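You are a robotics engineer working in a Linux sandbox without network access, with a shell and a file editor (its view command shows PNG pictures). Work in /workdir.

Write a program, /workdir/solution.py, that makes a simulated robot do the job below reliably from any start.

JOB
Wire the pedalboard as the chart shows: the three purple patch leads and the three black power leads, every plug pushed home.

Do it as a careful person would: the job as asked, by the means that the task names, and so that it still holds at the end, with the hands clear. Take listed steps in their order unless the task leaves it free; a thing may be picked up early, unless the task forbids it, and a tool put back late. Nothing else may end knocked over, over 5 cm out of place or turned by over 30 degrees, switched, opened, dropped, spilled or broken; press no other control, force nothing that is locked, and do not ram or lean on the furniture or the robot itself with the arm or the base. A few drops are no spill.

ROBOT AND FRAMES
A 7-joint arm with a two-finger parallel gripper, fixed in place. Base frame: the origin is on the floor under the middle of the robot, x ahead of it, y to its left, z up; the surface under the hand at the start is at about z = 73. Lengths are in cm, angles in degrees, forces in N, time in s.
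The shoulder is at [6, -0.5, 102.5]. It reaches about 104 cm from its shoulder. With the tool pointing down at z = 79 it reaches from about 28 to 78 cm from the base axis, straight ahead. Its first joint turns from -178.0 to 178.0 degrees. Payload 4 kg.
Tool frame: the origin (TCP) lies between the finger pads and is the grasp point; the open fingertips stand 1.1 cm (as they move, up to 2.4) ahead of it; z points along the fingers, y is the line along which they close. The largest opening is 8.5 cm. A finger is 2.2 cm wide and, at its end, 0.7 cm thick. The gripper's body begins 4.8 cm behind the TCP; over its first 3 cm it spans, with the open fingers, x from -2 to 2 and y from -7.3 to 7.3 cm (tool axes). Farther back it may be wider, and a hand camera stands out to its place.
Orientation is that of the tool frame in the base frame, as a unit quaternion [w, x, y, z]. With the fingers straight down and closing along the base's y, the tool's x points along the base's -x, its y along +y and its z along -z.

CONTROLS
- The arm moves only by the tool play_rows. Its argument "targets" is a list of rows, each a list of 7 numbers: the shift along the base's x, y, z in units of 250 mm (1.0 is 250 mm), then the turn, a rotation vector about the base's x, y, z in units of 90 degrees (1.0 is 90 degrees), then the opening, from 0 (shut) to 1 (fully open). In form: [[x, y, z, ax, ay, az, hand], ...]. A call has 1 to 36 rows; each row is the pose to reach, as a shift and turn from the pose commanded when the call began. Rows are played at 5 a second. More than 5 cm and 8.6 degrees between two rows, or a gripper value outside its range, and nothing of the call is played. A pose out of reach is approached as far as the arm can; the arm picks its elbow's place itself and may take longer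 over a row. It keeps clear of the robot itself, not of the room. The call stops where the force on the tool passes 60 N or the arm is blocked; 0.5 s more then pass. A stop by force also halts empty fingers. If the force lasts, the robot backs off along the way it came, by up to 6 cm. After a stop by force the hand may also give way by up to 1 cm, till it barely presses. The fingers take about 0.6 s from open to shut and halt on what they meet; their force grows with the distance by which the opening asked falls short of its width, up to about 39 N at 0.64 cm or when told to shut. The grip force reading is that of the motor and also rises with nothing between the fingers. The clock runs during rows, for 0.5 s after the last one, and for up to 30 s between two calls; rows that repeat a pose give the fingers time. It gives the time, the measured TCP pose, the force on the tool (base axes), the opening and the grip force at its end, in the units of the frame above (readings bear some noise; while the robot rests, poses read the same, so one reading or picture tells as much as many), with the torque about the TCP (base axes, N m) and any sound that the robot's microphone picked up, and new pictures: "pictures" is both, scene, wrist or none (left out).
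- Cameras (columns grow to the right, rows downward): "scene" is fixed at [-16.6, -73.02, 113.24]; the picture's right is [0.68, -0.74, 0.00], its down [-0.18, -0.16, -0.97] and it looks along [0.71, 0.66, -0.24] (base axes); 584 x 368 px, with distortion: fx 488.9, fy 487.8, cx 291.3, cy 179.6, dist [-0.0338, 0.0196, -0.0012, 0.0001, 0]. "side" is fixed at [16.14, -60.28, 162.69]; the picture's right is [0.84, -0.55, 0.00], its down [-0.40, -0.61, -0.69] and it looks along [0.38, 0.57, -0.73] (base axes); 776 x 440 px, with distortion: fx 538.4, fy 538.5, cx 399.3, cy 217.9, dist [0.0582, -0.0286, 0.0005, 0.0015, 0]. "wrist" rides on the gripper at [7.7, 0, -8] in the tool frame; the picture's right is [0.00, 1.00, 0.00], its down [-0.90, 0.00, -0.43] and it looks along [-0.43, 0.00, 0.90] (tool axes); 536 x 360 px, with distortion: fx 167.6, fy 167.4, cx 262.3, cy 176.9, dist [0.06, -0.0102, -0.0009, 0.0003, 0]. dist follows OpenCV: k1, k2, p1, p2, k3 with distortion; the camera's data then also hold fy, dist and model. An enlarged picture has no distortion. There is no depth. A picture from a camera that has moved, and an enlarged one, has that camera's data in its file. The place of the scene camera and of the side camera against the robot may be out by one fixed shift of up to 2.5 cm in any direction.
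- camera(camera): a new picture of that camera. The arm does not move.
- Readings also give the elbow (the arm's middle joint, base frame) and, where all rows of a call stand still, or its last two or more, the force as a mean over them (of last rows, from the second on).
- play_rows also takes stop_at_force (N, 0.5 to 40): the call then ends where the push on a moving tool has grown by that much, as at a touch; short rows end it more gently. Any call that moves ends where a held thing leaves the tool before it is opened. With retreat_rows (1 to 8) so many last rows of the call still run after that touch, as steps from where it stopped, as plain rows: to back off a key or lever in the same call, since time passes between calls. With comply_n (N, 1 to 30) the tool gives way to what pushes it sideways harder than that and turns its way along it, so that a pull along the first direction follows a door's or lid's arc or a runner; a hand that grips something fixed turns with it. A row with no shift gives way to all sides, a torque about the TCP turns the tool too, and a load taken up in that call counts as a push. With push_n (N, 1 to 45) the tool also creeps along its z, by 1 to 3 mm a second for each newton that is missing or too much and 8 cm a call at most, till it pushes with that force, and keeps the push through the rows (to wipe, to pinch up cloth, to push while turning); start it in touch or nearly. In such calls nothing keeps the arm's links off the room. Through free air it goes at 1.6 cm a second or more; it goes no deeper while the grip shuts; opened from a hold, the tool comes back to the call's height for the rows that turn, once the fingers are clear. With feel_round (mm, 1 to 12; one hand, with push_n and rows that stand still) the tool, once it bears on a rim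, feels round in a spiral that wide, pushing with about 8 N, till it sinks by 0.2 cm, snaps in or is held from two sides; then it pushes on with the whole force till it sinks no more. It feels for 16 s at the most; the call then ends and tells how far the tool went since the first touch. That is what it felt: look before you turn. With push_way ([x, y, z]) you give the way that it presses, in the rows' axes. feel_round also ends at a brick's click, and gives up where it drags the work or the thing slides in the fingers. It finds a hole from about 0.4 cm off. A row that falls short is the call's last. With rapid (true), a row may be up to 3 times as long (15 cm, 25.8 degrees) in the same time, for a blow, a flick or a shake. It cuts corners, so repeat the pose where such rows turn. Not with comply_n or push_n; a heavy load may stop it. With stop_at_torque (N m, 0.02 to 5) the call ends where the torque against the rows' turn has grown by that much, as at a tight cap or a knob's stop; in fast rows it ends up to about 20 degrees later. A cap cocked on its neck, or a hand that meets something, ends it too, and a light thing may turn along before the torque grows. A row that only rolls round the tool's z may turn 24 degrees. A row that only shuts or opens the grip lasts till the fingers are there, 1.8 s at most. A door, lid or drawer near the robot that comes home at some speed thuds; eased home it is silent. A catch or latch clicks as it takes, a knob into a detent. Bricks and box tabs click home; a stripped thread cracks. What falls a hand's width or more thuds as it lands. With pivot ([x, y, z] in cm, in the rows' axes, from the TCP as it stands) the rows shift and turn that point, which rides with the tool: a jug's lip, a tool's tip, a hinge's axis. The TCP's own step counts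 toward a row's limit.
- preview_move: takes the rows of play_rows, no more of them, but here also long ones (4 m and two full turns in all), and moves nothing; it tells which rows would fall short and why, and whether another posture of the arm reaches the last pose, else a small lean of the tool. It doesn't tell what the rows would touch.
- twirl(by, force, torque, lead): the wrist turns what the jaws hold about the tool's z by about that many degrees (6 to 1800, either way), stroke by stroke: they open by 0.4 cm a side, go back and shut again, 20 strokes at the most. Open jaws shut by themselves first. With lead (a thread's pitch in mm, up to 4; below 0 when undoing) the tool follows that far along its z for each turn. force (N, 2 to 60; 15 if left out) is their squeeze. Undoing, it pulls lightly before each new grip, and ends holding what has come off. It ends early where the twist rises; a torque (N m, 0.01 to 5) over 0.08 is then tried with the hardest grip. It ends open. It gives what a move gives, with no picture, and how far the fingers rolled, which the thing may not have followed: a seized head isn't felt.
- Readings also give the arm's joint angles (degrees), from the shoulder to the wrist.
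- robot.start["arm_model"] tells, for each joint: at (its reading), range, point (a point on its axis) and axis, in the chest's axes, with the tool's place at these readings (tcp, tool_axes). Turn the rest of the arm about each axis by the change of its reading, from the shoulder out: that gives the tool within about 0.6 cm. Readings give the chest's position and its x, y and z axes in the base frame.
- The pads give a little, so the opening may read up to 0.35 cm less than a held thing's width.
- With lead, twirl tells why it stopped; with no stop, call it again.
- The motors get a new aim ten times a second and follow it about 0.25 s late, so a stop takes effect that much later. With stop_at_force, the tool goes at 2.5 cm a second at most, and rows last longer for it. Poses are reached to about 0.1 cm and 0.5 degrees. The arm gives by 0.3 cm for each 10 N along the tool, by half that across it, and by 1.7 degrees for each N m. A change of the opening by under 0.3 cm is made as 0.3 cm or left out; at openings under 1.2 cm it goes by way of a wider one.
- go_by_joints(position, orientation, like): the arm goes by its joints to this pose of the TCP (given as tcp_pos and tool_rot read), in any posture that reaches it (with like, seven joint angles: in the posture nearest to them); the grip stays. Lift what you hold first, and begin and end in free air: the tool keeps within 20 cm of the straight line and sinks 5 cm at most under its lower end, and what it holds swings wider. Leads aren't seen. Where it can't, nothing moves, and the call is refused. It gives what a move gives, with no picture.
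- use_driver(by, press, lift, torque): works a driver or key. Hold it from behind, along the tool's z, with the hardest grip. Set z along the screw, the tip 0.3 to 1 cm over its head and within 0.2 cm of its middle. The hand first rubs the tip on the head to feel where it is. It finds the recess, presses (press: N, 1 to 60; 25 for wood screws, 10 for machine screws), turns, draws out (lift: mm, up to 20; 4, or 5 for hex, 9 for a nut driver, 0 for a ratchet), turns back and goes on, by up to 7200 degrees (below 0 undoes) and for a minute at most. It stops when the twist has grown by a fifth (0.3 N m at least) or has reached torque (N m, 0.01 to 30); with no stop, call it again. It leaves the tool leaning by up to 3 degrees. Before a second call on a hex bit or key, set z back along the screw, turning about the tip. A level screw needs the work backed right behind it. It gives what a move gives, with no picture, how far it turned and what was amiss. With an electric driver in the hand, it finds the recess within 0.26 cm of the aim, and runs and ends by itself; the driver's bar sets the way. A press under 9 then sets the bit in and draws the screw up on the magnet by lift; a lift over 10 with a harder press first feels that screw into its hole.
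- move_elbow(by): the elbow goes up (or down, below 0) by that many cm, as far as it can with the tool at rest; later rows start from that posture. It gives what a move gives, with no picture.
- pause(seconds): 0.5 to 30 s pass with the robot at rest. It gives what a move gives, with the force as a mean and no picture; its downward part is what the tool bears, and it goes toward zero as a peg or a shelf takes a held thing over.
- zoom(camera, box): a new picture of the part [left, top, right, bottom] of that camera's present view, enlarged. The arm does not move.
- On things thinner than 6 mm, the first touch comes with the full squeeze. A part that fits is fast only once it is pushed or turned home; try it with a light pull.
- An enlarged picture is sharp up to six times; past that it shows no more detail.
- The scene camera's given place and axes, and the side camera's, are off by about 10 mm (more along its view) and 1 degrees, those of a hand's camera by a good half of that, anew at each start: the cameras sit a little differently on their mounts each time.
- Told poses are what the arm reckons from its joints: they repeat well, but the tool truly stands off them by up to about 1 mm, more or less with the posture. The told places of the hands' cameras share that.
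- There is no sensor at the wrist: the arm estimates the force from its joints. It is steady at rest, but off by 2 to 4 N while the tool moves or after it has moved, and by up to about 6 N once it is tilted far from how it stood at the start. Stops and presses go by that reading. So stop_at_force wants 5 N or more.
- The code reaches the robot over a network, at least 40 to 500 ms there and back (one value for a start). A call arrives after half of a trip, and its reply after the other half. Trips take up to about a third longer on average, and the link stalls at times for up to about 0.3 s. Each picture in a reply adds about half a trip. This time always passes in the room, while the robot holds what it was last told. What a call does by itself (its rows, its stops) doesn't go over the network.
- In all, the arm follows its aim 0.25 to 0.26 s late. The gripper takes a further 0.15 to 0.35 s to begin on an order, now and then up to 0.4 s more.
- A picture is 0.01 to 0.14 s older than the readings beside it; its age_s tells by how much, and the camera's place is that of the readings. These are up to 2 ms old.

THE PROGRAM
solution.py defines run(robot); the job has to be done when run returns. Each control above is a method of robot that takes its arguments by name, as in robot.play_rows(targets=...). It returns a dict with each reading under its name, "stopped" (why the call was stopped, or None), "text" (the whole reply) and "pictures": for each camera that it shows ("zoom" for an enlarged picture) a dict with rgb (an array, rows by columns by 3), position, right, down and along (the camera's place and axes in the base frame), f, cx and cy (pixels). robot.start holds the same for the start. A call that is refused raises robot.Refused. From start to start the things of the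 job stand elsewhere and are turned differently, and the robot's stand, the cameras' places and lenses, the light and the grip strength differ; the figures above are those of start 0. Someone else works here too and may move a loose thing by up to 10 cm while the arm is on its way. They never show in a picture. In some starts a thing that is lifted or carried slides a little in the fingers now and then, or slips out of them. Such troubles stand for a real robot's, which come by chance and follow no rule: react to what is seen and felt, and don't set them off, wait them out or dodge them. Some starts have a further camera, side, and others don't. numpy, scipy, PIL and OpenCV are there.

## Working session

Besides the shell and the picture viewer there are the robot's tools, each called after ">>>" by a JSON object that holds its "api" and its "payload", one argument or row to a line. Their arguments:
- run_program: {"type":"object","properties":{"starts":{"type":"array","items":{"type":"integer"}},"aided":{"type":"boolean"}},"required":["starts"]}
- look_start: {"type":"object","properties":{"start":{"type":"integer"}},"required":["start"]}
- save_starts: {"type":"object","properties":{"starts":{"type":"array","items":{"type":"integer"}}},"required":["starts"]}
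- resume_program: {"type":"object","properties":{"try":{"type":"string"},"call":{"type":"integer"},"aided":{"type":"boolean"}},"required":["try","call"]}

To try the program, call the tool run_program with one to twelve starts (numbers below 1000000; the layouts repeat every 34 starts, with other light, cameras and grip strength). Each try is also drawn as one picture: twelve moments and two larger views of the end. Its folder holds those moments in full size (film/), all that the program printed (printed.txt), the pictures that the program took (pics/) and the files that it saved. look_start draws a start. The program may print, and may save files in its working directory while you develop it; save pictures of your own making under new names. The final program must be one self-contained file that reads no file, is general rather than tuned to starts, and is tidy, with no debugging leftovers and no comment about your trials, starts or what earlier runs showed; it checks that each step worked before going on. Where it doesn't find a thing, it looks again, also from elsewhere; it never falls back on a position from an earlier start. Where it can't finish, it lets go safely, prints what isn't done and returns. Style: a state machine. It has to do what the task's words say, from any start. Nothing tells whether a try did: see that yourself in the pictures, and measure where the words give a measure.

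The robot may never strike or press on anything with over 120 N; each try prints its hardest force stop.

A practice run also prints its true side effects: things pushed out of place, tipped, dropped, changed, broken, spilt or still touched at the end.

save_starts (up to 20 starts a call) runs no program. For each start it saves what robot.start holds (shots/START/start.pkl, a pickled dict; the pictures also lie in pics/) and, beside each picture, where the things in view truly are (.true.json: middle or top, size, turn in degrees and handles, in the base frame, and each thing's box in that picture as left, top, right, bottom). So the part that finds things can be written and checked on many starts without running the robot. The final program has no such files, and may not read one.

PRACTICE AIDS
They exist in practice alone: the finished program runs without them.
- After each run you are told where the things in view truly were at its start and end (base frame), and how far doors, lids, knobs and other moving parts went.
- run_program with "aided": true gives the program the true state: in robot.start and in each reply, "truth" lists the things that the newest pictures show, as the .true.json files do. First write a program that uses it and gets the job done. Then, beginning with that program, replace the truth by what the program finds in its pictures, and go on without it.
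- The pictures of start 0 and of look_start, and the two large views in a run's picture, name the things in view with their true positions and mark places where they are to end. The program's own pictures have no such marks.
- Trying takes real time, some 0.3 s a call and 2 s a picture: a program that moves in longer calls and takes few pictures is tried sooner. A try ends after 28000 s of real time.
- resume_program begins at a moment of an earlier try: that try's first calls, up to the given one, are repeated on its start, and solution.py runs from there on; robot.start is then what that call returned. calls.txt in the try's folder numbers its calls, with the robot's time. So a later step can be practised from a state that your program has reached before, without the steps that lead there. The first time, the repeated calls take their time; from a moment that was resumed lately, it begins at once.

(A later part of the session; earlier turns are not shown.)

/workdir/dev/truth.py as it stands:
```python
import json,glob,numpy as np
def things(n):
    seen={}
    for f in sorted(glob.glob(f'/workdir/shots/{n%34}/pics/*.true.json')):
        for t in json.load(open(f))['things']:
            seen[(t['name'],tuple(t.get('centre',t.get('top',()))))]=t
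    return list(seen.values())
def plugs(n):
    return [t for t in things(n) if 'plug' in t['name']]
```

```bash
cd /workdir && cat src/e_bench.py; sed -n 1,260p src/f_job.py
```

```text
# ---------------------------------------------------------------- the bench

class Bench:
    """The board with its pedals, the chart, the plugs already home, and where leads lie about."""

    def __init__(self, row):
        self.row = row
        self.sides = dict(SOCKETS)
        self.chart = Frame(row.world([19.0, -4.0, -BOARD_THICKNESS]), row.yaw)
        self.plugged = {}
        (front, right), (back, left) = BOARD_CORNERS
        self.cells = grid(np.arange(front, back, 0.25), np.arange(right, left, 0.25), 0.3)
        self.clutter = np.zeros(self.cells.shape[:2], bool)

    def socket(self, name):
        return self.row.world([0.0, self.sides[name], SOCKET_HEIGHT])

    def seated(self, kind, name):
        """A plug as it stands when it is home in that socket."""
        return Plug(kind, self.socket(name) + heading(self.row.yaw) * (kind.depth - kind.grip), self.row.yaw)

    def on_board(self, points):
        return box_distance(self.row.local(points)[..., :2], *BOARD_CORNERS) < 0

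    def floor(self, points):
        """The height of board or table under points; NaN under the pedals and the chart, and off the table."""
        local = self.row.local(points)[..., :2]
        heights = self.row.origin[2] - BOARD_THICKNESS * ~self.on_board(points)
        chart = box_distance(self.chart.local(points)[..., :2], (0, -CHART_WIDTH / 2), (25, CHART_WIDTH / 2))
        taken = (box_distance(local, *PEDAL_CORNERS) < 0) | (chart < -1) | (box_distance(local, *TABLE_CORNERS) > 0)
        return np.where(taken, np.nan, heights)

    def clearance(self, points, plugs=True):
        """How far the nearest of the points stays from pedals, knobs, chart and the plugs in their sockets."""
        local, chart = self.row.local(points), self.chart.local(points)
        chart[..., 0] -= CHART_SLOPE * chart[..., 2]
        half = CHART_WIDTH / 2
        distances = [box_distance(local, (*PEDAL_CORNERS[0], -2), (*PEDAL_CORNERS[1], PEDAL_TOP)),
                     box_distance(local, *KNOB_CORNERS),
                     box_distance(chart, (0, -half, 0), (14, half, CHART_HEIGHT)) - 1.0]
        for name, kind in self.plugged.items() if plugs else ():
            low, high = ((0, self.sides[name], SOCKET_HEIGHT) + sign * np.array([0, 0.7, 0.7]) for sign in (-1, 1))
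            distances.append(box_distance(local, low - [kind.length - kind.depth + CABLE_STUB, 0, 0], high))
        return float(np.min(distances))

    def in_sight(self, point, view):
        """Whether neither pedals nor chart stand between the camera and point."""
        return self.clearance(np.linspace(point + 0.5 * UP, view.position, 60), plugs=False) > 0

    def note_clutter(self, sight):
        view, colours = sight
        points = self.row.world(self.cells)
        seen = view.sample(np.ones(view.rgb.shape[:2], np.float32), points) > 0.99
        self.clutter[seen] = view.sample(np.maximum(colours["purple"], colours["black"]), points)[seen] > 0.5

    def room(self, points):
        """How far each of the points is from any lead seen on the board, from the pedals and from the board's edge."""
        bare = ~self.clutter & (box_distance(self.cells[..., :2], *PEDAL_CORNERS) > 0)
        distance = cv2.distanceTransform(np.pad(bare, 1).astype(np.uint8), cv2.DIST_L2, 3) * 0.25
        index = np.round((self.row.local(points) - self.cells[0, 0])[..., :2] / 0.25).astype(int) + 1
        index = np.clip(index, 0, np.array(distance.shape) - 1)
        return distance[index[..., 0], index[..., 1]]


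# ---------------------------------------------------------------- planning a grasp

RAKE_OPENING = 1.2
RAKE_LENGTH = 7.0


@dataclass
class Grasp:
    """How to take a plug; a true grasp holds it square in the jaws, fit to be pushed home."""
    pose: np.ndarray
    opening: float
    held: Plug
    true: bool

    @property
    def hover(self):
        return np.r_[from_hand(self.pose, [0.0, 0.0, 7.0]), self.pose[3:]]


def grasp_styles():
    """Ways to set the jaws on a plug as (skew, lean, roll, shift along it, spare opening), the plainest first."""
    styles = itertools.product([flip + skew for flip in (0, 180) for skew in (0, 20, -20, 35, -35, 48, -48)],
                               (0, 10, -10, 18, -18, 25, -25, 32, -32), (0, 7, -7), (0.0, -1.0, 1.0), (1.7, 0.9))
    return sorted(styles, key=lambda s: abs(wrap(2 * s[0])) / 50 + (abs(s[0]) > 90) * 0.7 + abs(s[1]) / 20
                  + abs(s[2]) / 8 + abs(s[3]) * 0.9 + (s[4] < 1) * 0.3)


def set_jaws(plug, style, arm, bench):
    """The grasp of that style, or None where the arm cannot reach it or the hand would not fit."""
    skew, lean, roll, shift, spare = style
    kind, slant = plug.kind, math.radians(abs(wrap(2 * skew)) / 2)
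    facing = 1 if abs(skew) < 90 else -1
    opening = 2 * kind.radius / math.cos(slant) + 2.2 * math.tan(slant) + spare
    point = plug.at(kind.grip + shift)
    pose = pose_of(point, arm.unwound(plug.yaw + skew, point), facing * plug.pitch + lean, roll)
    low_corner = np.array([np.clip(-lean / 45, -0.55, 0.55), 0.0, 0.0])
    pose[:3] = from_hand(pose, -low_corner)
    tips = from_hand(pose, fingertips(opening))
    floor = bench.floor(tips)
    if np.isnan(floor).any():
        return None
    rise = max(FINGERTIP - 0.7, (floor + 0.04 - tips[:, 2]).max() / hand_axes(pose)[2, 2])
    pose[:3] = from_hand(pose, [0.0, 0.0, rise])
    pads = from_hand(pose, grid([-1.1, 1.1], [-kind.radius, kind.radius], -FINGERTIP))
    held = Plug(kind, low_corner + [facing * shift, 0.0, -rise], 90.0 - 90.0 * facing, -facing * lean)
    grasp = Grasp(pose, opening, held, not any(style[:4]) and rise < FINGERTIP - 0.35 and -20 < plug.pitch < 20)
    if pads[..., 2].min(0).max() > point[2] - 0.25 or not arm.reaches(pose) or not arm.reaches(grasp.hover):
        return None
    outline = hand_outline(opening)
    swept = np.vstack([from_hand(pose, outline + height * UP) for height in (0.0, 1.5, 3.0, 5.0, 7.0)])
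    return grasp if bench.clearance(swept) > 0.25 else None


def in_the_way(plug, grasp, sights):
    """The share of the ground that the fingers cross in which other leads lie."""
    sideways = np.linspace(0.0, grasp.opening / 2 + 0.85, 12)
    points = from_hand(grasp.pose, grid(np.linspace(-1.25, 1.25, 11), np.r_[-sideways, sideways], 0.3 - FINGERTIP))
    beside = np.abs((points - plug.point) @ heading(plug.yaw + 90)) > plug.kind.radius + 0.25
    covered = [view.sample(np.maximum(colours["purple"], colours["black"]), points) > 0.6 for view, colours in sights]
    return float(np.all(covered, 0)[beside].mean())


def plan_grasp(plug, sights, arm, bench, skip=0):
    """The plainest grasp with bare ground under the fingers, else the least hindered; skip passes over so many."""
    options = []
    for style in grasp_styles():
        grasp = set_jaws(plug, style, arm, bench)
        if grasp is not None:
            options.append((max(in_the_way(plug, grasp, sights), 0.02), len(options), grasp))
            if sum(share <= 0.02 for share, _, _ in options) > skip or len(options) > 150:
                break
    return sorted(options)[min(skip, len(options) - 1)][2] if options else None


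def plan_rake(plug, arm, bench):
    """The hover, start and end of a stroke in which the fingertips draw a far plug toward the robot, or None."""
    kind, outline = plug.kind, hand_outline(RAKE_OPENING)
    away = min((plug.yaw - 90, plug.yaw + 90), key=lambda yaw: abs(wrap(yaw - arm.azimuth(plug.point))))
    for shift, skew, lean in itertools.product((-0.2, 0.5, 1.2), (0, 15, -15, 30, -30), range(0, 33, 4)):
        yaw, slant = arm.unwound(away + skew, plug.point), math.radians(lean)
        corner = plug.at(kind.grip + shift) + heading(yaw) * (kind.radius * (1 + math.sin(slant)) + 0.4) / math.cos(slant)
        corner[2] = bench.floor(corner) + 0.2
        start = pose_of(corner, yaw, lean)
        start[:3] = from_hand(start, [1.1, 0.0, FINGERTIP])
        stroke = [np.r_[from_hand(start, 7 * UP), start[3:]], start, start - np.r_[RAKE_LENGTH * heading(yaw), 0, 0, 0]]
        swept = np.vstack([from_hand(pose, outline) for end in stroke[::2] for pose in np.linspace(start, end, 5)])
        goal = corner - (RAKE_LENGTH + 3) * heading(yaw)
        safe = bench.floor(goal) <= bench.floor(corner) and bench.row.local(goal)[0] > TABLE_CORNERS[0][0] + 8
        if safe and all(arm.reaches(pose, 0.5) for pose in stroke) and bench.clearance(swept) > 0.25:
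            return stroke
    return None


def plan_rest(held, arm, bench, root):
    """Where to lay the held plug on bare board: the hand's pose and the plug as it will lie; root is its tether."""
    kind, facing = held.kind, 1 if held.yaw == 0 else -1
    places = grid(np.arange(-17.0, 10.0), np.arange(-41.0, 38.0), np.arange(-135.0, 136.0, 15.0)).reshape(-1, 3)
    spots = bench.row.world(np.c_[places[:, :2], np.full(len(places), kind.radius)])
    yaws = arm.aim[3] + places[:, 2]
    footprint = np.array([(0, 1.2, 0), (0, -1.2, 0), *((x, 0, 0) for x in kind.grip - np.linspace(0, kind.length + 1, 6))])
    turns = Rotation.from_euler("z", yaws[:, None] + held.yaw, degrees=True).as_matrix()
    room = bench.room(spots[:, None] + footprint @ turns.transpose(0, 2, 1)).min(1)
    cost = np.linalg.norm(spots - arm.pose[:3], axis=1) + np.abs(places[:, 2]) / 10 - 25 * np.minimum(room, 2.0)
    cost += 20 * (box_distance(places[:, :2], *APRON_CORNERS) < 0)
    if root is not None:
        cost += 200 * (np.linalg.norm(spots - root, axis=1) > kind.cable - 7)
    for index in np.argsort(cost):
        lying = Plug(kind, spots[index], yaws[index] + held.yaw)
        pose = pose_of(lying.point, yaws[index], -facing * held.pitch)
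        pose[:3] -= from_hand(pose, held.point) - lying.point
        pose[2] += max(0.0, bench.row.origin[2] + 0.05 - from_hand(pose, fingertips(2.8))[:, 2].min())
        again = pose_of(lying.point + 9 * UP, arm.unwound(lying.yaw, lying.point))
        if arm.reaches(pose, 1.0) and arm.reaches(again, 3.0) and abs(again[3] - arm.azimuth(again)) < 110:
            outline = hand_outline(3.0)
            if bench.clearance(np.vstack([from_hand(pose, outline), from_hand(again, outline - 7 * UP)])) > 1.0:
                break
    return pose, lying


def plan_run_up(pose, lying, arm, bench, root):
    """From where to lower a plug to its rest, moving tip first so that its cable trails and does not loop under it."""
    for back in (11.0, 6.0, 0.0):
        shift = 9.0 * UP - back * lying.axis
        start = pose + np.r_[shift, 0, 0, 0]
        swept = [from_hand(step, hand_outline(3.0)) for step in np.linspace(start, pose, 6)]
        swept.append(np.linspace(shift, 0 * shift, 6) + lying.at(lying.kind.length))
        slack = root is None or np.linalg.norm(lying.point + shift - root) < lying.kind.cable - 4
        if slack and arm.reaches(start, 1.0) and bench.clearance(np.vstack(swept)) > 1.0:
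            break
    return start


# ---------------------------------------------------------------- the job

@dataclass
class Link:
    """One line of the chart: the socket that is plugged first, and the other."""
    kind: Kind
    first: str
    second: str
    tries: int = 0

    @property
    def ends(self):
        return self.first, self.second


def chart_links():
    """The links in an order that leaves bare board beside each first socket for the lead's other plug."""
    return [Link(JACK, "PHASER IN", "BOOST OUT"), Link(POWER, "POWER 9V", "PHASER 9V"),
            Link(POWER, "POWER 12V", "REVERB 12V"), Link(JACK, "PHASER OUT", "REVERB IN"),
            Link(POWER, "POWER 18V", "BOOST 18V"), Link(JACK, "BOOST IN", "INPUT OUT")]


WIDE_BOX = (97, 0, 427, 220)
CARRY_HEIGHT = 11.5
SIGHTING_GAP = 1.5
FACE_GIVE = 0.6
CATCH_DEPTH = 1.45
MOST_TRIES = 20
MOST_TRIES_FOR_A_PLUG = 5
MOST_INSPECTIONS = 4
MOST_REFUSALS = 8


class Job:
    """The state machine: each state is a method that returns the next one."""

    def __init__(self, robot):
        self.arm = Arm(robot)
        self.fix = np.zeros(6)
        self.first_pose = self.arm.pose
        self.bench = None
        self.landmark = None
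        self.links = chart_links()
        self.link = None
        self.loose = []
        self.unused = []
        self.duds = []
        self.expected = None
        self.plug = None
        self.grasp = None
        self.stroke = None
        self.held = None
        self.trail = []
        self.disorder = False
        self.tries = 0
        self.failed_grasps = 0
        self.mark_gaps = {JACK: [], POWER: []}
        self.inspections = 0
        self.refusals = 0

    def run(self):
        state = self.find_board
        while state is not None:
            try:
                state = state()
            except self.arm.robot.Refused:
                self.refusals += 1
                state = self.recover if self.refusals <= MOST_REFUSALS else None
        plugged = self.bench.plugged if self.bench is not None else {}
        missing = [name for link in self.links for name in link.ends if name not in plugged]
        print(f"Not plugged: {', '.join(missing)}." if missing else "All six leads are plugged in.")

    # ---- the link in hand

    @property
    def row(self):
        return self.bench.row

    def open_ends(self, link):
        return [name for name in link.ends if name not in self.bench.plugged]

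    def root(self, link):
        """Where the cable of a lead with one plug home leaves that plug; else None."""
        home = [name for name in link.ends if name in self.bench.plugged]
        return self.bench.seated(link.kind, home[0]).at(link.kind.length) if len(home) == 1 else None

    @property
    def anchored(self):
        return self.root(self.link) is not None

    @property
    def socket(self):
        return self.open_ends(self.link)[0]

    @property
    def side(self):
        return math.copysign(1.0, SOCKETS[self.link.second] - SOCKETS[self.link.first])

    # ---- moving and looking

    def over(self, u, v, h, yaw=0.0, lean=0.0):
        return pose_of(self.row.world([u, v, h]), self.row.yaw + yaw, lean)

    def raised(self, pose, height):
        return self.arm.within_reach(np.r_[pose[:2], max(pose[2], self.row.origin[2] + height), pose[3:]])

    def travel(self, pose):
        """Go to pose through free air, over whatever stands between."""
        outline = hand_outline(max(self.arm.opening, self.arm.width))
        for height in (0, 14, 22, 30, 38):
            stops = [self.raised(self.arm.aim, height), self.raised(pose, height), pose] if height else [pose]
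            way = np.vstack([np.linspace(a, b, 12) for a, b in zip([self.arm.aim, *stops], stops)])[2:-2]
            if min(self.bench.clearance(from_hand(step, outline)) for step in way) > 1.0:
                break
        if self.arm.move(*stops):
            return True
        self.arm.move(self.raised(self.arm.aim, 22))
        return self.arm.take_posture(self.raised(pose, 22)) and self.arm.move(pose)

    def carry(self, *stops, step=3.0):
        """Move the held plug, slowly and feeling for a pull once leads lie in disorder; False if lost or caught."""
        arm, guard = self.arm, {"stop_at_force": 12} if self.disorder else {}
        for leg in [[stop] for stop in stops] if self.disorder else [stops]:
            self.trail.append(arm.aim)
            arm.move(*leg, step=step, **guard)
            if arm.halted or arm.empty:
                return False
            self.trail += leg
        return True

    def box_around(self, *points):
        """The part of the wrist camera's view that spans these points, given in the hand's axes."""
        lens = View(self.arm.robot.start["pictures"]["wrist"], self.fix).in_hand(self.first_pose)
        pixels = lens.project(points)
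        half = min(np.ptp(pixels[:, 1]) / 2, 85.0) * np.array([1.5, 1.0])
        middle = np.clip(pixels.mean(0), half, lens.rgb.shape[1::-1] - half)
        return *(middle - half), *(middle + half)

    def sight(self, box, distance):
        """An enlarged picture, cut off above the fingers, with its colours."""
        view = View(self.arm.picture(box), self.fix)
        fingers = view.project(from_hand(self.arm.pose, [-1.3, 0.0, -FINGERTIP]))
        view.rgb = view.rgb[:max(int(fingers[1]), 100)]
        return view, plug_colours(view, distance)

    def look(self, point, distance, aside=np.zeros(3), breadth=None):
        """A sight of point from that distance and so far aside: a wide one, or one that spans breadth."""
        arm = self.arm
        outline = hand_outline(max(arm.opening, arm.width))
        stances = [(self.row.yaw, 0), *((arm.azimuth(point), lean) for lean in range(0, 55, 6))]
        for farther, (yaw, lean) in itertools.product((0, 5, 10), stances):
            pose = pose_of(point + aside, yaw, lean)
            pose[:3] = from_hand(pose, np.array([-0.1, 0.0, 1.0]) * (distance + farther) - CAMERA_SEAT)
            if arm.reaches(pose, spare=1.5) and self.bench.clearance(from_hand(pose, outline)) > 2.0:
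                self.travel(pose)
                break
        local = (point - arm.pose[:3]) @ hand_axes(arm.pose)
        box = WIDE_BOX if breadth is None else self.box_around(local - [breadth / 2, 0, 0], local + [breadth / 2, 0, 0])
        return self.sight(box, np.linalg.norm(local - CAMERA_SEAT))

    def search(self, point, distance=28.0):
        """Look around point and bring the list of loose plugs up to date."""
        sight = self.look(point, distance)
        self.bench.note_clutter(sight)
        view = sight[0]
        found = [plug for kind in (JACK, POWER) for plug in find_plugs(kind, sight, point, 30.0, self.bench.floor)
                 if self.bench.in_sight(plug.point, view) and (plug.score > 0.65 or not near(plug, self.duds, 1.5))]

        def in_plain_view(plug):
            return (np.linalg.norm(plug.point - point) < 0.7 * distance and self.bench.in_sight(plug.point, view)
                    and view.holds([plug.at(-0.5), plug.at(plug.kind.length + 0.5)]))

        def in_socket(plug):
            return any(np.linalg.norm(view.project(plug.point) - view.project(self.bench.seated(kind, name).point))
                       < 1.6 * view.focal[0] / distance for name, kind in self.bench.plugged.items())

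        kept = [old for old in self.loose if not in_plain_view(old) and not near(old, found, 2.0)]
        self.loose = kept + [plug for plug in found if not in_socket(plug)]

    def search_everywhere(self):
        for u, v in ((-9, -24), (10, -34), (23, -32), (-9, -2), (-9, 22), (10, 30), (24, 28)):
            self.search(self.row.world([u, v, 0.0]))

    def in_hand(self):
        """A picture through the jaws, and the marks of the held plug in it."""
        self.arm.settle()
        view = View(self.arm.picture(self.box_around((-4.2, 0.0, -1.7), (9.0, 0.0, -1.7))), self.fix)
        return view, marks_in_hand(self.held, (view.in_hand(self.arm.pose), plug_colours(view, 12.0, 0.03)))

    def held_square(self):
        """Whether the plug just gripped lies in the jaws as planned; notes its tilt and how its marks appear."""
        view, marks = self.in_hand()
        gap = marks[1, 0] - marks[0, 0]
        if self.held.kind is JACK and clear_marks(marks)[0]:
            self.held = nose_tilted(self.held, view.in_hand(self.arm.pose), marks[0, 0])
        say("   gripped %.2f d%.2f y%.2f (%.1f %.1f)" % (marks[0, 0], gap, marks[1, 1], *marks[:, 2]), self.arm.width, "TILT %.1f" % self.held.pitch if self.held.pitch else "")
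        if clear_marks(marks).all() and abs(gap) < 0.25 and self.plug.pitch == self.held.pitch == 0:
            self.mark_gaps[self.held.kind].append(gap)
        return np.abs(marks[clear_marks(marks), 0]).min(initial=1.0) < 0.7

    def gripping(self):
        return abs(self.arm.width - (2 * self.link.kind.radius - 0.1)) < 0.22

    # ---- getting to know the bench

    def find_board(self):
        arm = self.arm
        arm.move(pose_of([*arm.aim[:2], max(arm.aim[2], 116.0)], arm.aim[3]))
        arm.turn_wrist_over()
        for x, y, yaw in ((45, 16, 20), (45, -10, 0), (30, 35, 45), (55, 10, 10), (35, 10, 20)):
            lookout = arm.within_reach(pose_of([x, y, 116.0], yaw))
            if arm.joints[5] < 0 and arm.move(lookout) or arm.take_posture(lookout):
                row, score = find_row(View(arm.picture()), TABLE_HEIGHT + BOARD_THICKNESS)
                if score > 0.5:
                    self.bench = Bench(row)
                    return self.feel_board
        return self.finish

    def feel_board(self):
        """Touch the bare board with the shut fingers to learn its height."""
        self.arm.opening = 0.0
        row, score = find_row(self.overview(), self.row.origin[2])
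        if score > 0.5:
            self.bench = Bench(row)
        self.bench.note_clutter(self.look(self.row.world([-8.0, -3.0, 0.0]), 28.0))
        spots = self.row.world([(u, v, 0.0) for u in (-6, -9) for v in (-3, 2, -9, 8)])
        spot = spots[np.argmax(np.minimum(self.bench.room(spots), 3.5))]
        self.arm.move(pose_of(spot + 9 * UP, self.row.yaw), pose_of(spot + (FINGERTIP + 1.5) * UP, self.row.yaw))
        if not self.arm.move(self.arm.shifted(-3.0 * UP), step=0.25, stop_at_force=7):
            self.row.origin[2] = self.arm.pose[2] - FINGERTIP - 0.05
        self.arm.move(self.arm.shifted(6 * UP))
        return self.survey_row

    def survey_row(self):
        """Sight the sockets from several sides; this also tells how the camera sits on the hand."""
        self.arm.opening = FULL_OPENING
        for back in (0.0, 2.0):
            pictures = []
            for u, v, h, yaw in ((-6, 13, 9, 0), (-4, 3, 9, -40), (-10, -3, 14, 0), (-4, -9, 9, 40), (-6, -19, 9, 0)):
                self.arm.move(self.over(u - back, v, h + back, yaw))
                pictures.append(self.arm.picture((112, 130, 412, 330)))
            survey = survey_sockets(pictures, self.row, self.fix)
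            if survey is not None:
                self.fix, self.bench.row, self.bench.sides = survey[:3]
                say("row", np.round(self.row.origin, 2), round(self.row.yaw, 1), np.round(survey[3:], 3))
                return self.survey_leads
        return self.finish

    def overview(self):
        self.travel(self.arm.within_reach(self.over(4, -4, 30)))
        return View(self.arm.picture(), self.fix)

    def follow_row(self):
        """Look whether the board has been moved, and follow it."""
        for _ in range(2):
            row, score = track_row(*self.landmark, self.overview(), self.row)
            moved = max(np.linalg.norm(row.origin - self.row.origin), abs(row.yaw - self.row.yaw))
            say("   follow %.2f" % score, np.round(self.row.local(row.origin)[:2], 2), round(row.yaw - self.row.yaw, 2))
            if score > 0.7:
                self.bench.row = row
```

```bash
cd /workdir && sed -n 260,650p src/f_job.py; cat src/z_dev.py build.sh
```

```text
                self.bench.row = row
            if moved < 1.0:
                break

    def sight_chart(self):
        self.travel(self.arm.within_reach(self.over(2, -4, 30, lean=30)))
        self.bench.chart = find_chart(View(self.arm.picture(WIDE_BOX), self.fix), self.row) or self.bench.chart

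    def survey_leads(self):
        self.arm.opening = 3.0
        self.landmark = self.overview(), copy.deepcopy(self.row)
        self.sight_chart()
        self.search_everywhere()
        say("chart", np.round(self.row.local(self.bench.chart.origin)), "plugs", *["%s%d,%d" % (p.kind.colour[0], *np.round(self.row.local(p.point)[:2])) for p in self.loose])
        return self.choose_link

    # ---- choosing and taking a plug

    def choose_link(self):
        waiting = [link for link in self.links if self.open_ends(link) and link.tries < MOST_TRIES]
        if not waiting:
            return self.inspect
        self.link, self.expected, self.tries, self.failed_grasps = waiting[0], None, 0, 0
        return self.choose_plug

    def partner(self, plug):
        """The other plug of a lead that still lies folded."""
        return next((other for other in self.loose if other is not plug and near(plug, [other], 5.5)
                     and abs(wrap(other.yaw - plug.yaw)) < 20), None)

    def tethered(self, plug, link):
        """Whether plug may be the loose end of that link's lead, when its other end is plugged in."""
        root = self.root(link)
        return (link.kind is plug.kind and root is not None and not near(plug, self.unused, 1.5)
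                and np.linalg.norm(plug.at(link.kind.length) - root) < link.kind.cable + 2.0)

    def best_plug(self):
        plugs = [plug for plug in self.loose if plug.kind is self.link.kind]
        if self.anchored:
            plugs = [plug for plug in plugs if self.tethered(plug, self.link)]
        else:
            plugs = [plug for plug in plugs
                     if self.partner(plug) or not any(self.tethered(plug, link) for link in self.links)]

        def cost(plug):
            partner = self.partner(plug)
            doubt = 40 * max(0.0, 0.65 - plug.score) + 30 * sum(near(plug, [dud], 1.5) for dud in self.duds)
            if self.expected is not None:
                return doubt + np.linalg.norm(plug.point - self.expected) + 30 * (self.anchored and partner is not None)
            wrong_hand = partner is not None and self.side * (partner.point - plug.point) @ heading(plug.yaw + 90) < 0
            return (doubt + np.linalg.norm(plug.point - self.row.world([-12.0, 0.0, 0.0])) + 6 * wrong_hand
                    + 25 * (not self.bench.on_board(plug.point)))

        return min(plugs, key=cost, default=None)

    def choose_plug(self):
        """Pick the plug for the next socket, from a fresh look at where it should be."""
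        if not self.open_ends(self.link) or self.link.tries >= MOST_TRIES:
            return self.choose_link
        self.link.tries += 1
        self.tries += 1
        self.arm.raise_elbow()
        if self.tries > 1:
            self.follow_row()
        if self.anchored and self.tries > MOST_TRIES_FOR_A_PLUG:
            return self.start_over
        known = self.best_plug()
        spot = self.expected if self.expected is not None else known and known.point
        if spot is not None:
            if self.row.local(spot)[0] > PEDAL_DEPTH:
                self.sight_chart()
            self.search(spot)
        if self.best_plug() is None or near(self.best_plug(), self.duds, 1.5):
            self.search_everywhere()
        self.plug = self.best_plug()
        if self.plug is None:
            self.duds.clear()
            return self.choose_plug
        return self.measure_plug

    def measure_plug(self):
        """Fix the plug in space from both its sides, and plan the grasp."""
        across = 6.0 * heading(self.plug.yaw + 90)
        sights = [self.look(self.plug.point, 22.0, aside, breadth=15.0) for aside in (across, -across)]
        level = fit_plug(self.plug, sights)
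        free = fit_plug(level, sights, free=True)
        propped = free.score > level.score + 0.13 and free.point[2] > level.point[2] and not self.partner(self.plug)
        plug = free if propped else level
        say(self.socket, "plug", np.round(self.row.local(level.point), 1), round(wrap(plug.yaw - self.row.yaw)), "free %.2f %.0f score %.2f %.2f" % (free.point[2] - level.point[2], free.pitch, level.score, free.score), "PROPPED" * (plug is free))
        if not any(shows(plug, sight) for sight in sights):
            self.duds.append(self.plug)
            self.loose.remove(self.plug)
            return self.choose_plug
        if self.anchored and self.disorder and box_distance(self.row.local(plug.point)[:2], *APRON_CORNERS) < -1.5:
            return self.start_over
        self.grasp = plan_grasp(plug, sights, self.arm, self.bench, self.failed_grasps)
        awkward = self.grasp is None or self.failed_grasps > 1 and not self.grasp.true
        partner = self.partner(self.plug)
        in_front = (partner is not None and self.tries < 5
                    and (partner.point - plug.point) @ heading(self.arm.azimuth(plug.point)) < -2.0)
        self.stroke = plan_rake(plug, self.arm, self.bench) if awkward and not in_front else None
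        if self.grasp is None and self.stroke is None or awkward and in_front:
            say("   no grasp")
            self.expected = (partner or plug).point
            if partner is None and not self.anchored:
                self.duds.append(self.plug)
            return self.choose_plug
        self.loose.remove(self.plug)
        self.plug, self.expected = plug, plug.point
        return self.approach if self.stroke is None else self.rake

    def start_over(self):
        """The lead's free plug cannot be had where it lies: take the other one out again to lay the lead out anew."""
        return self.draw_out(next(name for name in self.link.ends if name != self.socket))

    def rake(self):
        """Draw a plug that the jaws cannot take where it lies nearer with the fingertips."""
        arm, (hover, start, end) = self.arm, self.stroke
        say("   rake", np.round(start[3:] - [self.plug.yaw, 0, 0]), np.round(self.row.local(end[:3])))
        arm.opening = RAKE_OPENING
        if self.travel(hover):
            if arm.move(start, step=0.5, stop_at_force=12):
                arm.move(end, step=0.5, stop_at_force=15)
                self.expected, self.failed_grasps = self.plug.point + (arm.pose - start)[:3], 0
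            arm.move(arm.shifted((hover - start)[:3] * [-0.2, -0.2, 1.3]))
        return self.choose_plug

    def approach(self):
        """Hover over the plug and make sure that it still lies there."""
        self.arm.opening = self.grasp.opening
        if not self.travel(self.grasp.hover):
            self.failed_grasps += 1
            say("   hover not reached")
            return self.choose_plug
        view = View(self.arm.picture(self.box_around((-7.0, 0.0, -8.7), (7.0, 0.0, -8.7))), self.fix)
        again = fit_plug(self.plug, [(view, plug_colours(view, 19.0))])
        if again.score < 0.3 or np.linalg.norm(again.point - self.plug.point) > 0.5:
            self.failed_grasps += 1
            say("   moved", round(again.score, 2), np.round(again.point - self.plug.point, 2))
            return self.choose_plug
        self.arm.move(self.grasp.pose + 0.2 * (self.grasp.hover - self.grasp.pose))
        return self.grip

    def grip(self):
        arm, grasp = self.arm, self.grasp
        arm.move(grasp.pose, step=0.5, stop_at_force=12)
        short = (grasp.pose[:3] - arm.pose[:3]) @ hand_axes(arm.pose)
        if np.linalg.norm(short) < 0.5:
            arm.set_opening(0.0)
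        say("   grasp", grasp.true, np.round([wrap(grasp.pose[3] - self.plug.yaw), *grasp.pose[4:]]), "short %.2f" % short[2], "width", arm.width)
        self.held = dataclasses.replace(grasp.held, point=grasp.held.point + short * UP)
        if not self.gripping() or grasp.true and not self.held_square():
            self.held = None
            self.failed_grasps += 1
            arm.set_opening(grasp.opening)
            arm.move(grasp.hover)
            return self.choose_plug
        self.trail = [arm.aim]
        if not self.carry(grasp.hover, step=4.0):
            return self.put_back
        if not grasp.true:
            return self.put_down
        return self.bring if self.anchored else self.lay_out

    def put_down(self):
        """Lay the held plug on bare board, where it can be taken true."""
        arm = self.arm
        if not self.carry(self.raised(arm.aim, CARRY_HEIGHT + 1)):
            return self.put_back
        self.bench.note_clutter(self.sight(WIDE_BOX, 22.0))
        pose, lying = plan_rest(self.held, arm, self.bench, self.root(self.link))
        start = plan_run_up(pose, lying, arm, self.bench, self.root(self.link))
        say("   put down", np.round(self.row.local(lying.point)), round(wrap(lying.yaw - self.row.yaw)), "back %.0f" % np.linalg.norm((start - pose)[:2]))
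        if not self.carry(self.raised(start, CARRY_HEIGHT + 1), start, pose + np.r_[1.5 * UP, 0, 0, 0], step=2.5):
            return self.put_back
        arm.move(pose, step=0.5, stop_at_force=10)
        arm.set_opening(2.8)
        arm.move(self.raised(arm.aim, CARRY_HEIGHT))
        self.held, self.expected, self.failed_grasps = None, lying.point, 0
        return self.choose_plug

    def put_back(self):
        """Take a plug whose lead is caught back the way it came, and let go of it."""
        arm, self.disorder = self.arm, True
        if arm.empty:
            return self.lost
        say("   caught", arm.force)
        arm.move(*self.trail[::-1], step=2.0, stop_at_force=20)
        arm.set_opening(self.grasp.opening)
        arm.move(np.r_[from_hand(arm.aim, 9 * UP), arm.aim[3:]])
        self.held, self.expected = None, self.plug.point
        self.failed_grasps += 1
        return self.choose_plug

    def lost(self):
        """The plug has left the jaws."""
        say("   lost", self.arm.width)
        self.expected = self.row.world([*self.row.local(self.arm.pose[:3])[:2] - [5.0, 0.0], 0.0])
        self.held, self.failed_grasps = None, 0
        self.arm.opening = 0.0
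        self.arm.move(self.raised(self.arm.aim, 16))
        return self.choose_plug

    # ---- carrying it and pushing it home

    def before_socket(self, gap):
        """The pose that holds the plug's tip that far before the socket."""
        pose = pose_of(np.zeros(3), self.row.yaw, -self.held.pitch)
        pose[:3] = self.bench.socket(self.socket) - gap * heading(self.row.yaw) - from_hand(pose, self.held.at(0))
        return pose

    def lay_out(self):
        """Lift the lead till it hangs, and lower it toward its socket so that the free plug lies on bare board."""
        arm, kind = self.arm, self.link.kind
        end = self.raised(self.before_socket(SIGHTING_GAP), CARRY_HEIGHT)
        hang = kind.cable + kind.length - 0.5
        first, last = self.row.local(arm.aim[:3]), self.row.local(end[:3])
        landing = np.array([-11.0, last[1] + self.side * (hang - 10.0), 0.0])
        above = np.array([landing[0] + 6.0, landing[1], hang + 1.0])
        turned = arm.aim[3] - self.row.yaw
        stops = [self.over(*first[:2], height, turned) for height in (20.0, hang + 7)]
        stops += [self.over(above[0], first[1], hang + 7, turned / 2), self.over(*above[:2], hang + 7)]
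        if not self.carry(*map(arm.within_reach, stops)):
            return self.put_back
        arm.play([arm.aim] * 4)
        self.loose = [plug for plug in self.loose if not near(plug, [self.plug], 6.0)]
        self.unused = [plug for plug in self.loose if self.partner(plug)]
        arc = [self.over(*(above + (last - above) * [math.sin(angle), math.sin(angle), 1 - math.cos(angle)]))
               for angle in np.linspace(0, math.pi / 2, 10)]
        self.expected = self.row.world(landing - [0, 5 * self.side, 0])
        return self.plug_in if self.carry(*map(arm.within_reach, arc[:-1]), end, step=2.0) else self.put_back

    def bring(self):
        """Carry the second plug over the leads already in place."""
        stops = self.arm.aim, self.before_socket(SIGHTING_GAP)
        return self.plug_in if self.carry(*(self.raised(stop, CARRY_HEIGHT) for stop in stops)) else self.put_back

    def sight_socket(self, view):
        """Bring the row's place up to date by the socket seen through the jaws; False if it is not seen."""
        side = self.bench.sides[self.socket]
        spots = spot_sockets(view, self.row, side, side, 0.9) or spot_sockets(view, self.row, side, side, 0.35, 0.33)
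        if not spots:
            say("   NO SOCKET")
            return False
        ray, socket = self.row.world(spots[0]) - view.position, self.bench.socket(self.socket)
        shift = view.position + ray * (socket[2] - view.position[2]) / ray[2] - socket
        say("   socket", np.round(shift @ turn("z", self.row.yaw), 2)[:2])
        self.row.origin = self.row.origin + shift
        return True

    def line_up(self):
        """Bring the plug before its socket and sight both through the jaws; False if it is not fit to be pushed."""
        if not self.gripping() or not self.arm.move(self.before_socket(SIGHTING_GAP), step=1.0, stop_at_force=18):
            return False
        view, marks = self.in_hand()
        marks[1, 0] -= np.median(self.mark_gaps[self.held.kind] or 0.0)
        say("   in hand %.2f d%.2f y%.2f (%.1f %.1f)" % (marks[0, 0], marks[1, 0] - marks[0, 0], marks[1, 1], *marks[:, 2]), self.arm.width)
        held = slipped(self.held, marks)
        if held is None or not self.gripping():
            return False
        self.held = held
        return -0.4 < held.point[0] < 0.8 and abs(held.pitch) < 14 and (self.sight_socket(view) or self.tries > 1)

    def plug_in(self):
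        """Push the plug into its socket; after a miss try higher or lower, whichever lets it in deeper."""
        arm, depths, notch = self.arm, {}, 0
        while notch is not None and self.line_up():
            home, depths[notch] = self.push_home(0.16 * notch)
            if home:
                self.bench.plugged[self.socket] = self.link.kind
                self.held, self.tries, self.failed_grasps = None, 0, 0
                arm.set_opening(arm.width + 0.7)
                arm.move(self.raised(arm.aim, CARRY_HEIGHT + 2), step=3.0)
                return self.choose_plug
            best = max(depths, key=depths.get)
            notch = next((other for other in (best + 1, best - 1) if other not in depths and abs(other) < 4), None)
        return self.put_down

    def push_home(self, upward):
        """Feel the plug into the socket and push harder by steps till it snaps; gives whether it did, and how deep."""
        arm, kind = self.arm, self.link.kind
        ahead, face = np.r_[heading(self.row.yaw), 0, 0, 0], self.before_socket(0.0) + np.r_[upward * UP, 0, 0, 0]
        if not arm.move(face - 0.6 * ahead):
            return False, -1.0
        rest, arm.sounds = arm.force.copy(), ""
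        depth = -0.55
        for touch in (9, 15):
            arm.play([face + ahead * step for step in np.arange(depth + 0.25, kind.depth, 0.25)], stop_at_force=touch)
            depth = (arm.pose - face) @ ahead
            say("   stop %.2f" % depth, touch)
            if not FACE_GIVE < depth < kind.depth - CATCH_DEPTH:
                break
        hardest = 16.0 if self.link.tries < 6 else 24.0
        for lead in np.arange(0.55, 1.6, 0.2) if depth >= kind.depth - CATCH_DEPTH else ():
            way = kind.depth + lead - (arm.aim - face) @ ahead
            arm.play([arm.aim + ahead * step for step in np.linspace(0, way, 2 + int(4 * abs(way)))])
            depth, push = (arm.pose - face) @ ahead, (rest - arm.force) @ ahead[:3]
            say("   press %.2f %.0f %.0f" % (depth, push, arm.force[2] - rest[2]), arm.sounds.strip())
            if "snap" in arm.sounds or push > hardest or depth > kind.depth + 0.6:
                break
        home = "snap" in arm.sounds
        arm.play([arm.aim - ahead * ((arm.aim - arm.pose) @ ahead - 0.1)])
        if not home:
            say("   MISS")
            arm.move(face - SIGHTING_GAP * ahead, step=0.6)
        return home, depth

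    # ---- the end

    def see_seated(self, names, aside):
        """For those of the named sockets whose plug is seen, how far it stands out beyond its place."""
        middle = np.mean([self.bench.socket(name) for name in names], 0) - 2.0 * heading(self.row.yaw)
        sight = self.look(middle, 20.0, aside * heading(self.row.yaw + 90), breadth=14.0)
        gaps = {}
        for name in names:
            seated = self.bench.seated(self.bench.plugged[name], name)
            guesses = [dataclasses.replace(seated, point=seated.point - out * seated.axis)
                       for out in np.arange(0.0, seated.kind.depth, 0.7)]
            seen = max((fit_plug(guess, [sight]) for guess in guesses), key=lambda plug: plug.score)
            out, sideways, _ = self.row.local(seated.point) - self.row.local(seen.point)
            say("   seat", name, "%.2f %.2f %.2f" % (out, sideways, seen.score))
            if seen.score > 0.45 and abs(sideways) < 0.6:
                gaps[name] = out
        return gaps

    def inspect(self):
        """Look at every plug in its socket once more, and see to any that has come loose."""
        plugged, gaps = self.bench.plugged, {}
        for aside, (right, left) in itertools.product((0.0, 6.0, -6.0), ((5.0, 30.0), (-9.0, 5.0), (-30.0, -9.0))):
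            names = [name for name in plugged if name not in gaps and right < SOCKETS[name] < left]
            if names:
                gaps.update(self.see_seated(names, aside))
        self.inspections += 1
        usual = np.median(list(gaps.values()) or 0.0)
        loose = [name for name in gaps if gaps[name] - usual > 0.4]
        gone = [name for name in plugged if name not in gaps]
        last = self.inspections >= MOST_INSPECTIONS
        for name in gone + loose * last:
            del plugged[name]
        if last or not (gone or loose):
            return self.finish
        if not loose:
            return self.choose_link
        self.link = next(link for link in self.links if loose[0] in link.ends)
        return functools.partial(self.draw_out, loose[0], gaps[loose[0]])

    def draw_out(self, name, gap=0.0):
        """Take the plug that stands by gap out of that socket in hand again."""
        arm, kind = self.arm, self.link.kind
        self.plug, self.tries = self.bench.seated(kind, name), 0
        held = Plug(kind, (0.7 - FINGERTIP) * UP, 0.0)
        pose = pose_of(self.plug.point - gap * self.plug.axis - held.point, self.row.yaw)
        self.grasp = Grasp(pose, 2 * kind.radius + 0.7, held, True)
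        arm.opening = self.grasp.opening
        if self.travel(self.raised(pose, CARRY_HEIGHT)) and arm.move(pose, step=0.5, stop_at_force=12):
            arm.set_opening(0.0)
        say("   draw out", name, arm.width)
        if arm.empty or self.gripping():
            del self.bench.plugged[name]
        if not self.gripping():
            arm.set_opening(self.grasp.opening)
            arm.move(self.raised(arm.aim, CARRY_HEIGHT))
            return self.choose_plug
        arm.move(arm.shifted(-(kind.depth + 1.0) * self.plug.axis), step=0.3)
        self.held, self.trail = held, []
        return self.bring if self.anchored else self.lay_out

    def recover(self):
        """Go on after the robot has refused a call, or give up when that keeps happening."""
        self.arm.aim = self.arm.pose
        if self.held is not None:
            return self.put_down
        if self.refusals > MOST_REFUSALS - 2:
            return self.finish
        return self.find_board if self.link is None else self.choose_link

    def finish(self):
        """Draw the hand clear."""
        if self.bench is not None:
            self.arm.move(self.raised(self.arm.aim, 28))


def run(robot):
    Job(robot).run()


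# DEV recorder
import pickle as _pk, builtins as _bi, traceback as _tb
_LIMIT=1600; _LOG=[]; _TXT=[]
def print(*a):
    _TXT.append('[%d %.0fs] '%(len(_LOG),next((r['time_s'] for _,_,r in _LOG[::-1] if isinstance(r,dict) and 'time_s' in r),0))+' '.join(str(x) for x in a))
say=print
class _Rec:
    def __init__(s,r): s._r=r; s.start=r.start; s.Refused=r.Refused; _LOG.append(('start',{},r.start))
    def __getattr__(s,n):
        def call(**k):
            try: rep=getattr(s._r,n)(**k)
            except s.Refused as e:
                _LOG.append((n,k,str(e))); print('REFUSED',n,e); raise
            _LOG.append((n,k,rep))
            if rep.get('time_s',0)>_LIMIT: raise RuntimeError('dev time limit')
            if n=='play_rows' and (rep['stopped'] and 'as much as was asked' not in rep['stopped'] or 'out of reach' in rep['text']):
                print('!!',rep['stopped'],[l for l in rep['text'].split('\n') if 'out of reach' in l],rep['joint angles'])
            if rep.get('heard') and rep['heard']!='snap': print('heard',rep['heard'])
            return rep
        return call
def run(robot):
    r=_Rec(robot); job=None
    try:
        job=Job(r); job.run()
    except Exception: print(_tb.format_exc())
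    finally:
        if job is not None and job.bench is not None:
            _pk.dump(dict(origin=job.row.origin,yaw=job.row.yaw,fix=job.fix,sides=job.bench.sides,chart=(job.bench.chart.origin,job.bench.chart.yaw)),open('state.pkl','wb'))
        for _,_,rep in _LOG:
            if isinstance(rep,dict):
                for p in rep.get('pictures',{}).values(): p['jpg']=cv2.imencode('.jpg',p.pop('rgb')[:,:,::-1],[cv2.IMWRITE_JPEG_QUALITY,97,cv2.IMWRITE_JPEG_SAMPLING_FACTOR,cv2.IMWRITE_JPEG_SAMPLING_FACTOR_444])[1]
        _pk.dump(_LOG,open('log.pkl','wb')); open('notes.txt','w').write('\n'.join(_TXT)+'\n'); _bi.print(_TXT[-1][-300:])
#!/bin/bash
cd /workdir
if [ "$1" = final ]; then cat src/[a-y]_*.py | grep -v '^ *say(' > solution.py; else cat src/[a-y]_*.py src/z_dev.py > solution.py; fi
python3 -m py_compile solution.py && wc -l solution.py
```

```bash
cd /workdir && cat tmp/show.py dev/lib.py | head -90; ls runs/023_start55 runs/023_start55/pics | head -60; python3 tmp/show.py 4 400 023_start55:6,8,10,15,17,19,21,23,25,27,29,31
```

```text
import sys,pickle,cv2,numpy as np
# usage: show.py cols width run:idx,idx ... (idx counts pictures in log.pkl)
def pics(run):
    L=pickle.load(open(run+'/log.pkl','rb')); out=[]
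    for i,(n,k,r) in enumerate(L):
        if n in('zoom','camera') and isinstance(r,dict):
            p=list(r['pictures'].values())[0]
            if 'rgb' not in p: p['rgb']=cv2.imdecode(p['jpg'],1)[:,:,::-1].copy()
            out.append((i,p,r))
    return out
def montage(ims,cols,w,path='tmp/show.png'):
    h=int(w*max(im.shape[0]/im.shape[1] for _,im in ims)); out=[]
    for lab,im in ims:
        c=np.zeros((h,w,3),np.uint8); k=w/im.shape[1]; im=cv2.resize(im[:,:,::-1],(w,int(im.shape[0]*k)),interpolation=cv2.INTER_AREA if k<1 else cv2.INTER_CUBIC)[:h]
        c[:im.shape[0]]=im; cv2.putText(c,lab,(4,16),0,0.55,(0,0,255),2); out.append(c)
    while len(out)%cols: out.append(out[0]*0)
    cv2.imwrite(path,np.vstack([np.hstack(out[r:r+cols]) for r in range(0,len(out),cols)]))
if __name__=='__main__':
    cols,w=int(sys.argv[1]),int(sys.argv[2]); ims=[]
    for a in sys.argv[3:]:
        run,idx=a.split(':'); P=pics('runs/'+run)
        for j in idx.split(','):
            lo,_,hi=j.partition('-'); sel=[p for p in P if int(lo)<=p[0]<=int(hi)] if hi else [[p for p in P if p[0]<=int(lo)][-1]]
            ims+=[(f'{run.split("start")[1]} c{p[0]}',p[1]['rgb']) for p in sel]
    montage(ims,cols,w)
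import sys,pickle,time,os
sys.path.insert(0,'/workdir/dev'); sys.path.insert(0,'/workdir/tmp')
import types
M=types.ModuleType('sol'); sys.modules['sol']=M
import glob
exec(compile(''.join(open(f).read() for f in sorted(glob.glob('/workdir/src/[a-y]_*.py'))),'sol','exec'),M.__dict__)
globals().update({k:v for k,v in M.__dict__.items() if not k.startswith('__')})
from show import pics,montage
import truth
np.set_printoptions(precision=2,suppress=True,linewidth=200)
def pose_from(r,near=0):
    axes=Rotation.from_quat(np.roll(r['tool_rot'],-1)).as_matrix()@TOOL_IN_HAND
    y,p,ro=Rotation.from_matrix(axes).as_euler('ZYX',degrees=True)
    return pose_of(r['tcp_pos'],y,-p,ro)
def load(run):
    run='/workdir/runs/'+run
    L=pickle.load(open(run+'/log.pkl','rb')); S=pickle.load(open(run+'/state.pkl','rb'))
    P=[]; last=L[0][2]
    for i,(n,k,r) in enumerate(L):
        if isinstance(r,dict) and 'tcp_pos' in r: last=r
        if n in('zoom','camera') and isinstance(r,dict):
            p=list(r['pictures'].values())[0]; p['rgb']=cv2.imdecode(p['jpg'],1)[:,:,::-1].copy()
            P.append(dict(i=i,pic=p,box=k.get('box'),pose=pose_from(last),width=last['grip_width'],view=View(p,S['fix'])))
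    return L,S,P,Frame(S['origin'],S['yaw'])
runs/023_start55:
calls.txt
film
film.png
log.pkl
notes.txt
pics
printed.txt
solution.py
state.pkl

runs/023_start55/pics:
000_scene.json
000_scene.png
000_side.json
000_side.png
000_wrist.json
000_wrist.png
009_wrist.json
009_wrist.png
011_wrist.json
011_wrist.png
014_zoom.json
014_zoom.png
020_zoom.json
020_zoom.png
023_zoom.json
023_zoom.png
025_zoom.json
025_zoom.png
028_zoom.json
028_zoom.png
030_zoom.json
030_zoom.png
033_zoom.json
033_zoom.png
035_zoom.json
035_zoom.png
038_zoom.json
038_zoom.png
040_zoom.json
040_zoom.png
043_zoom.json
043_zoom.png
```

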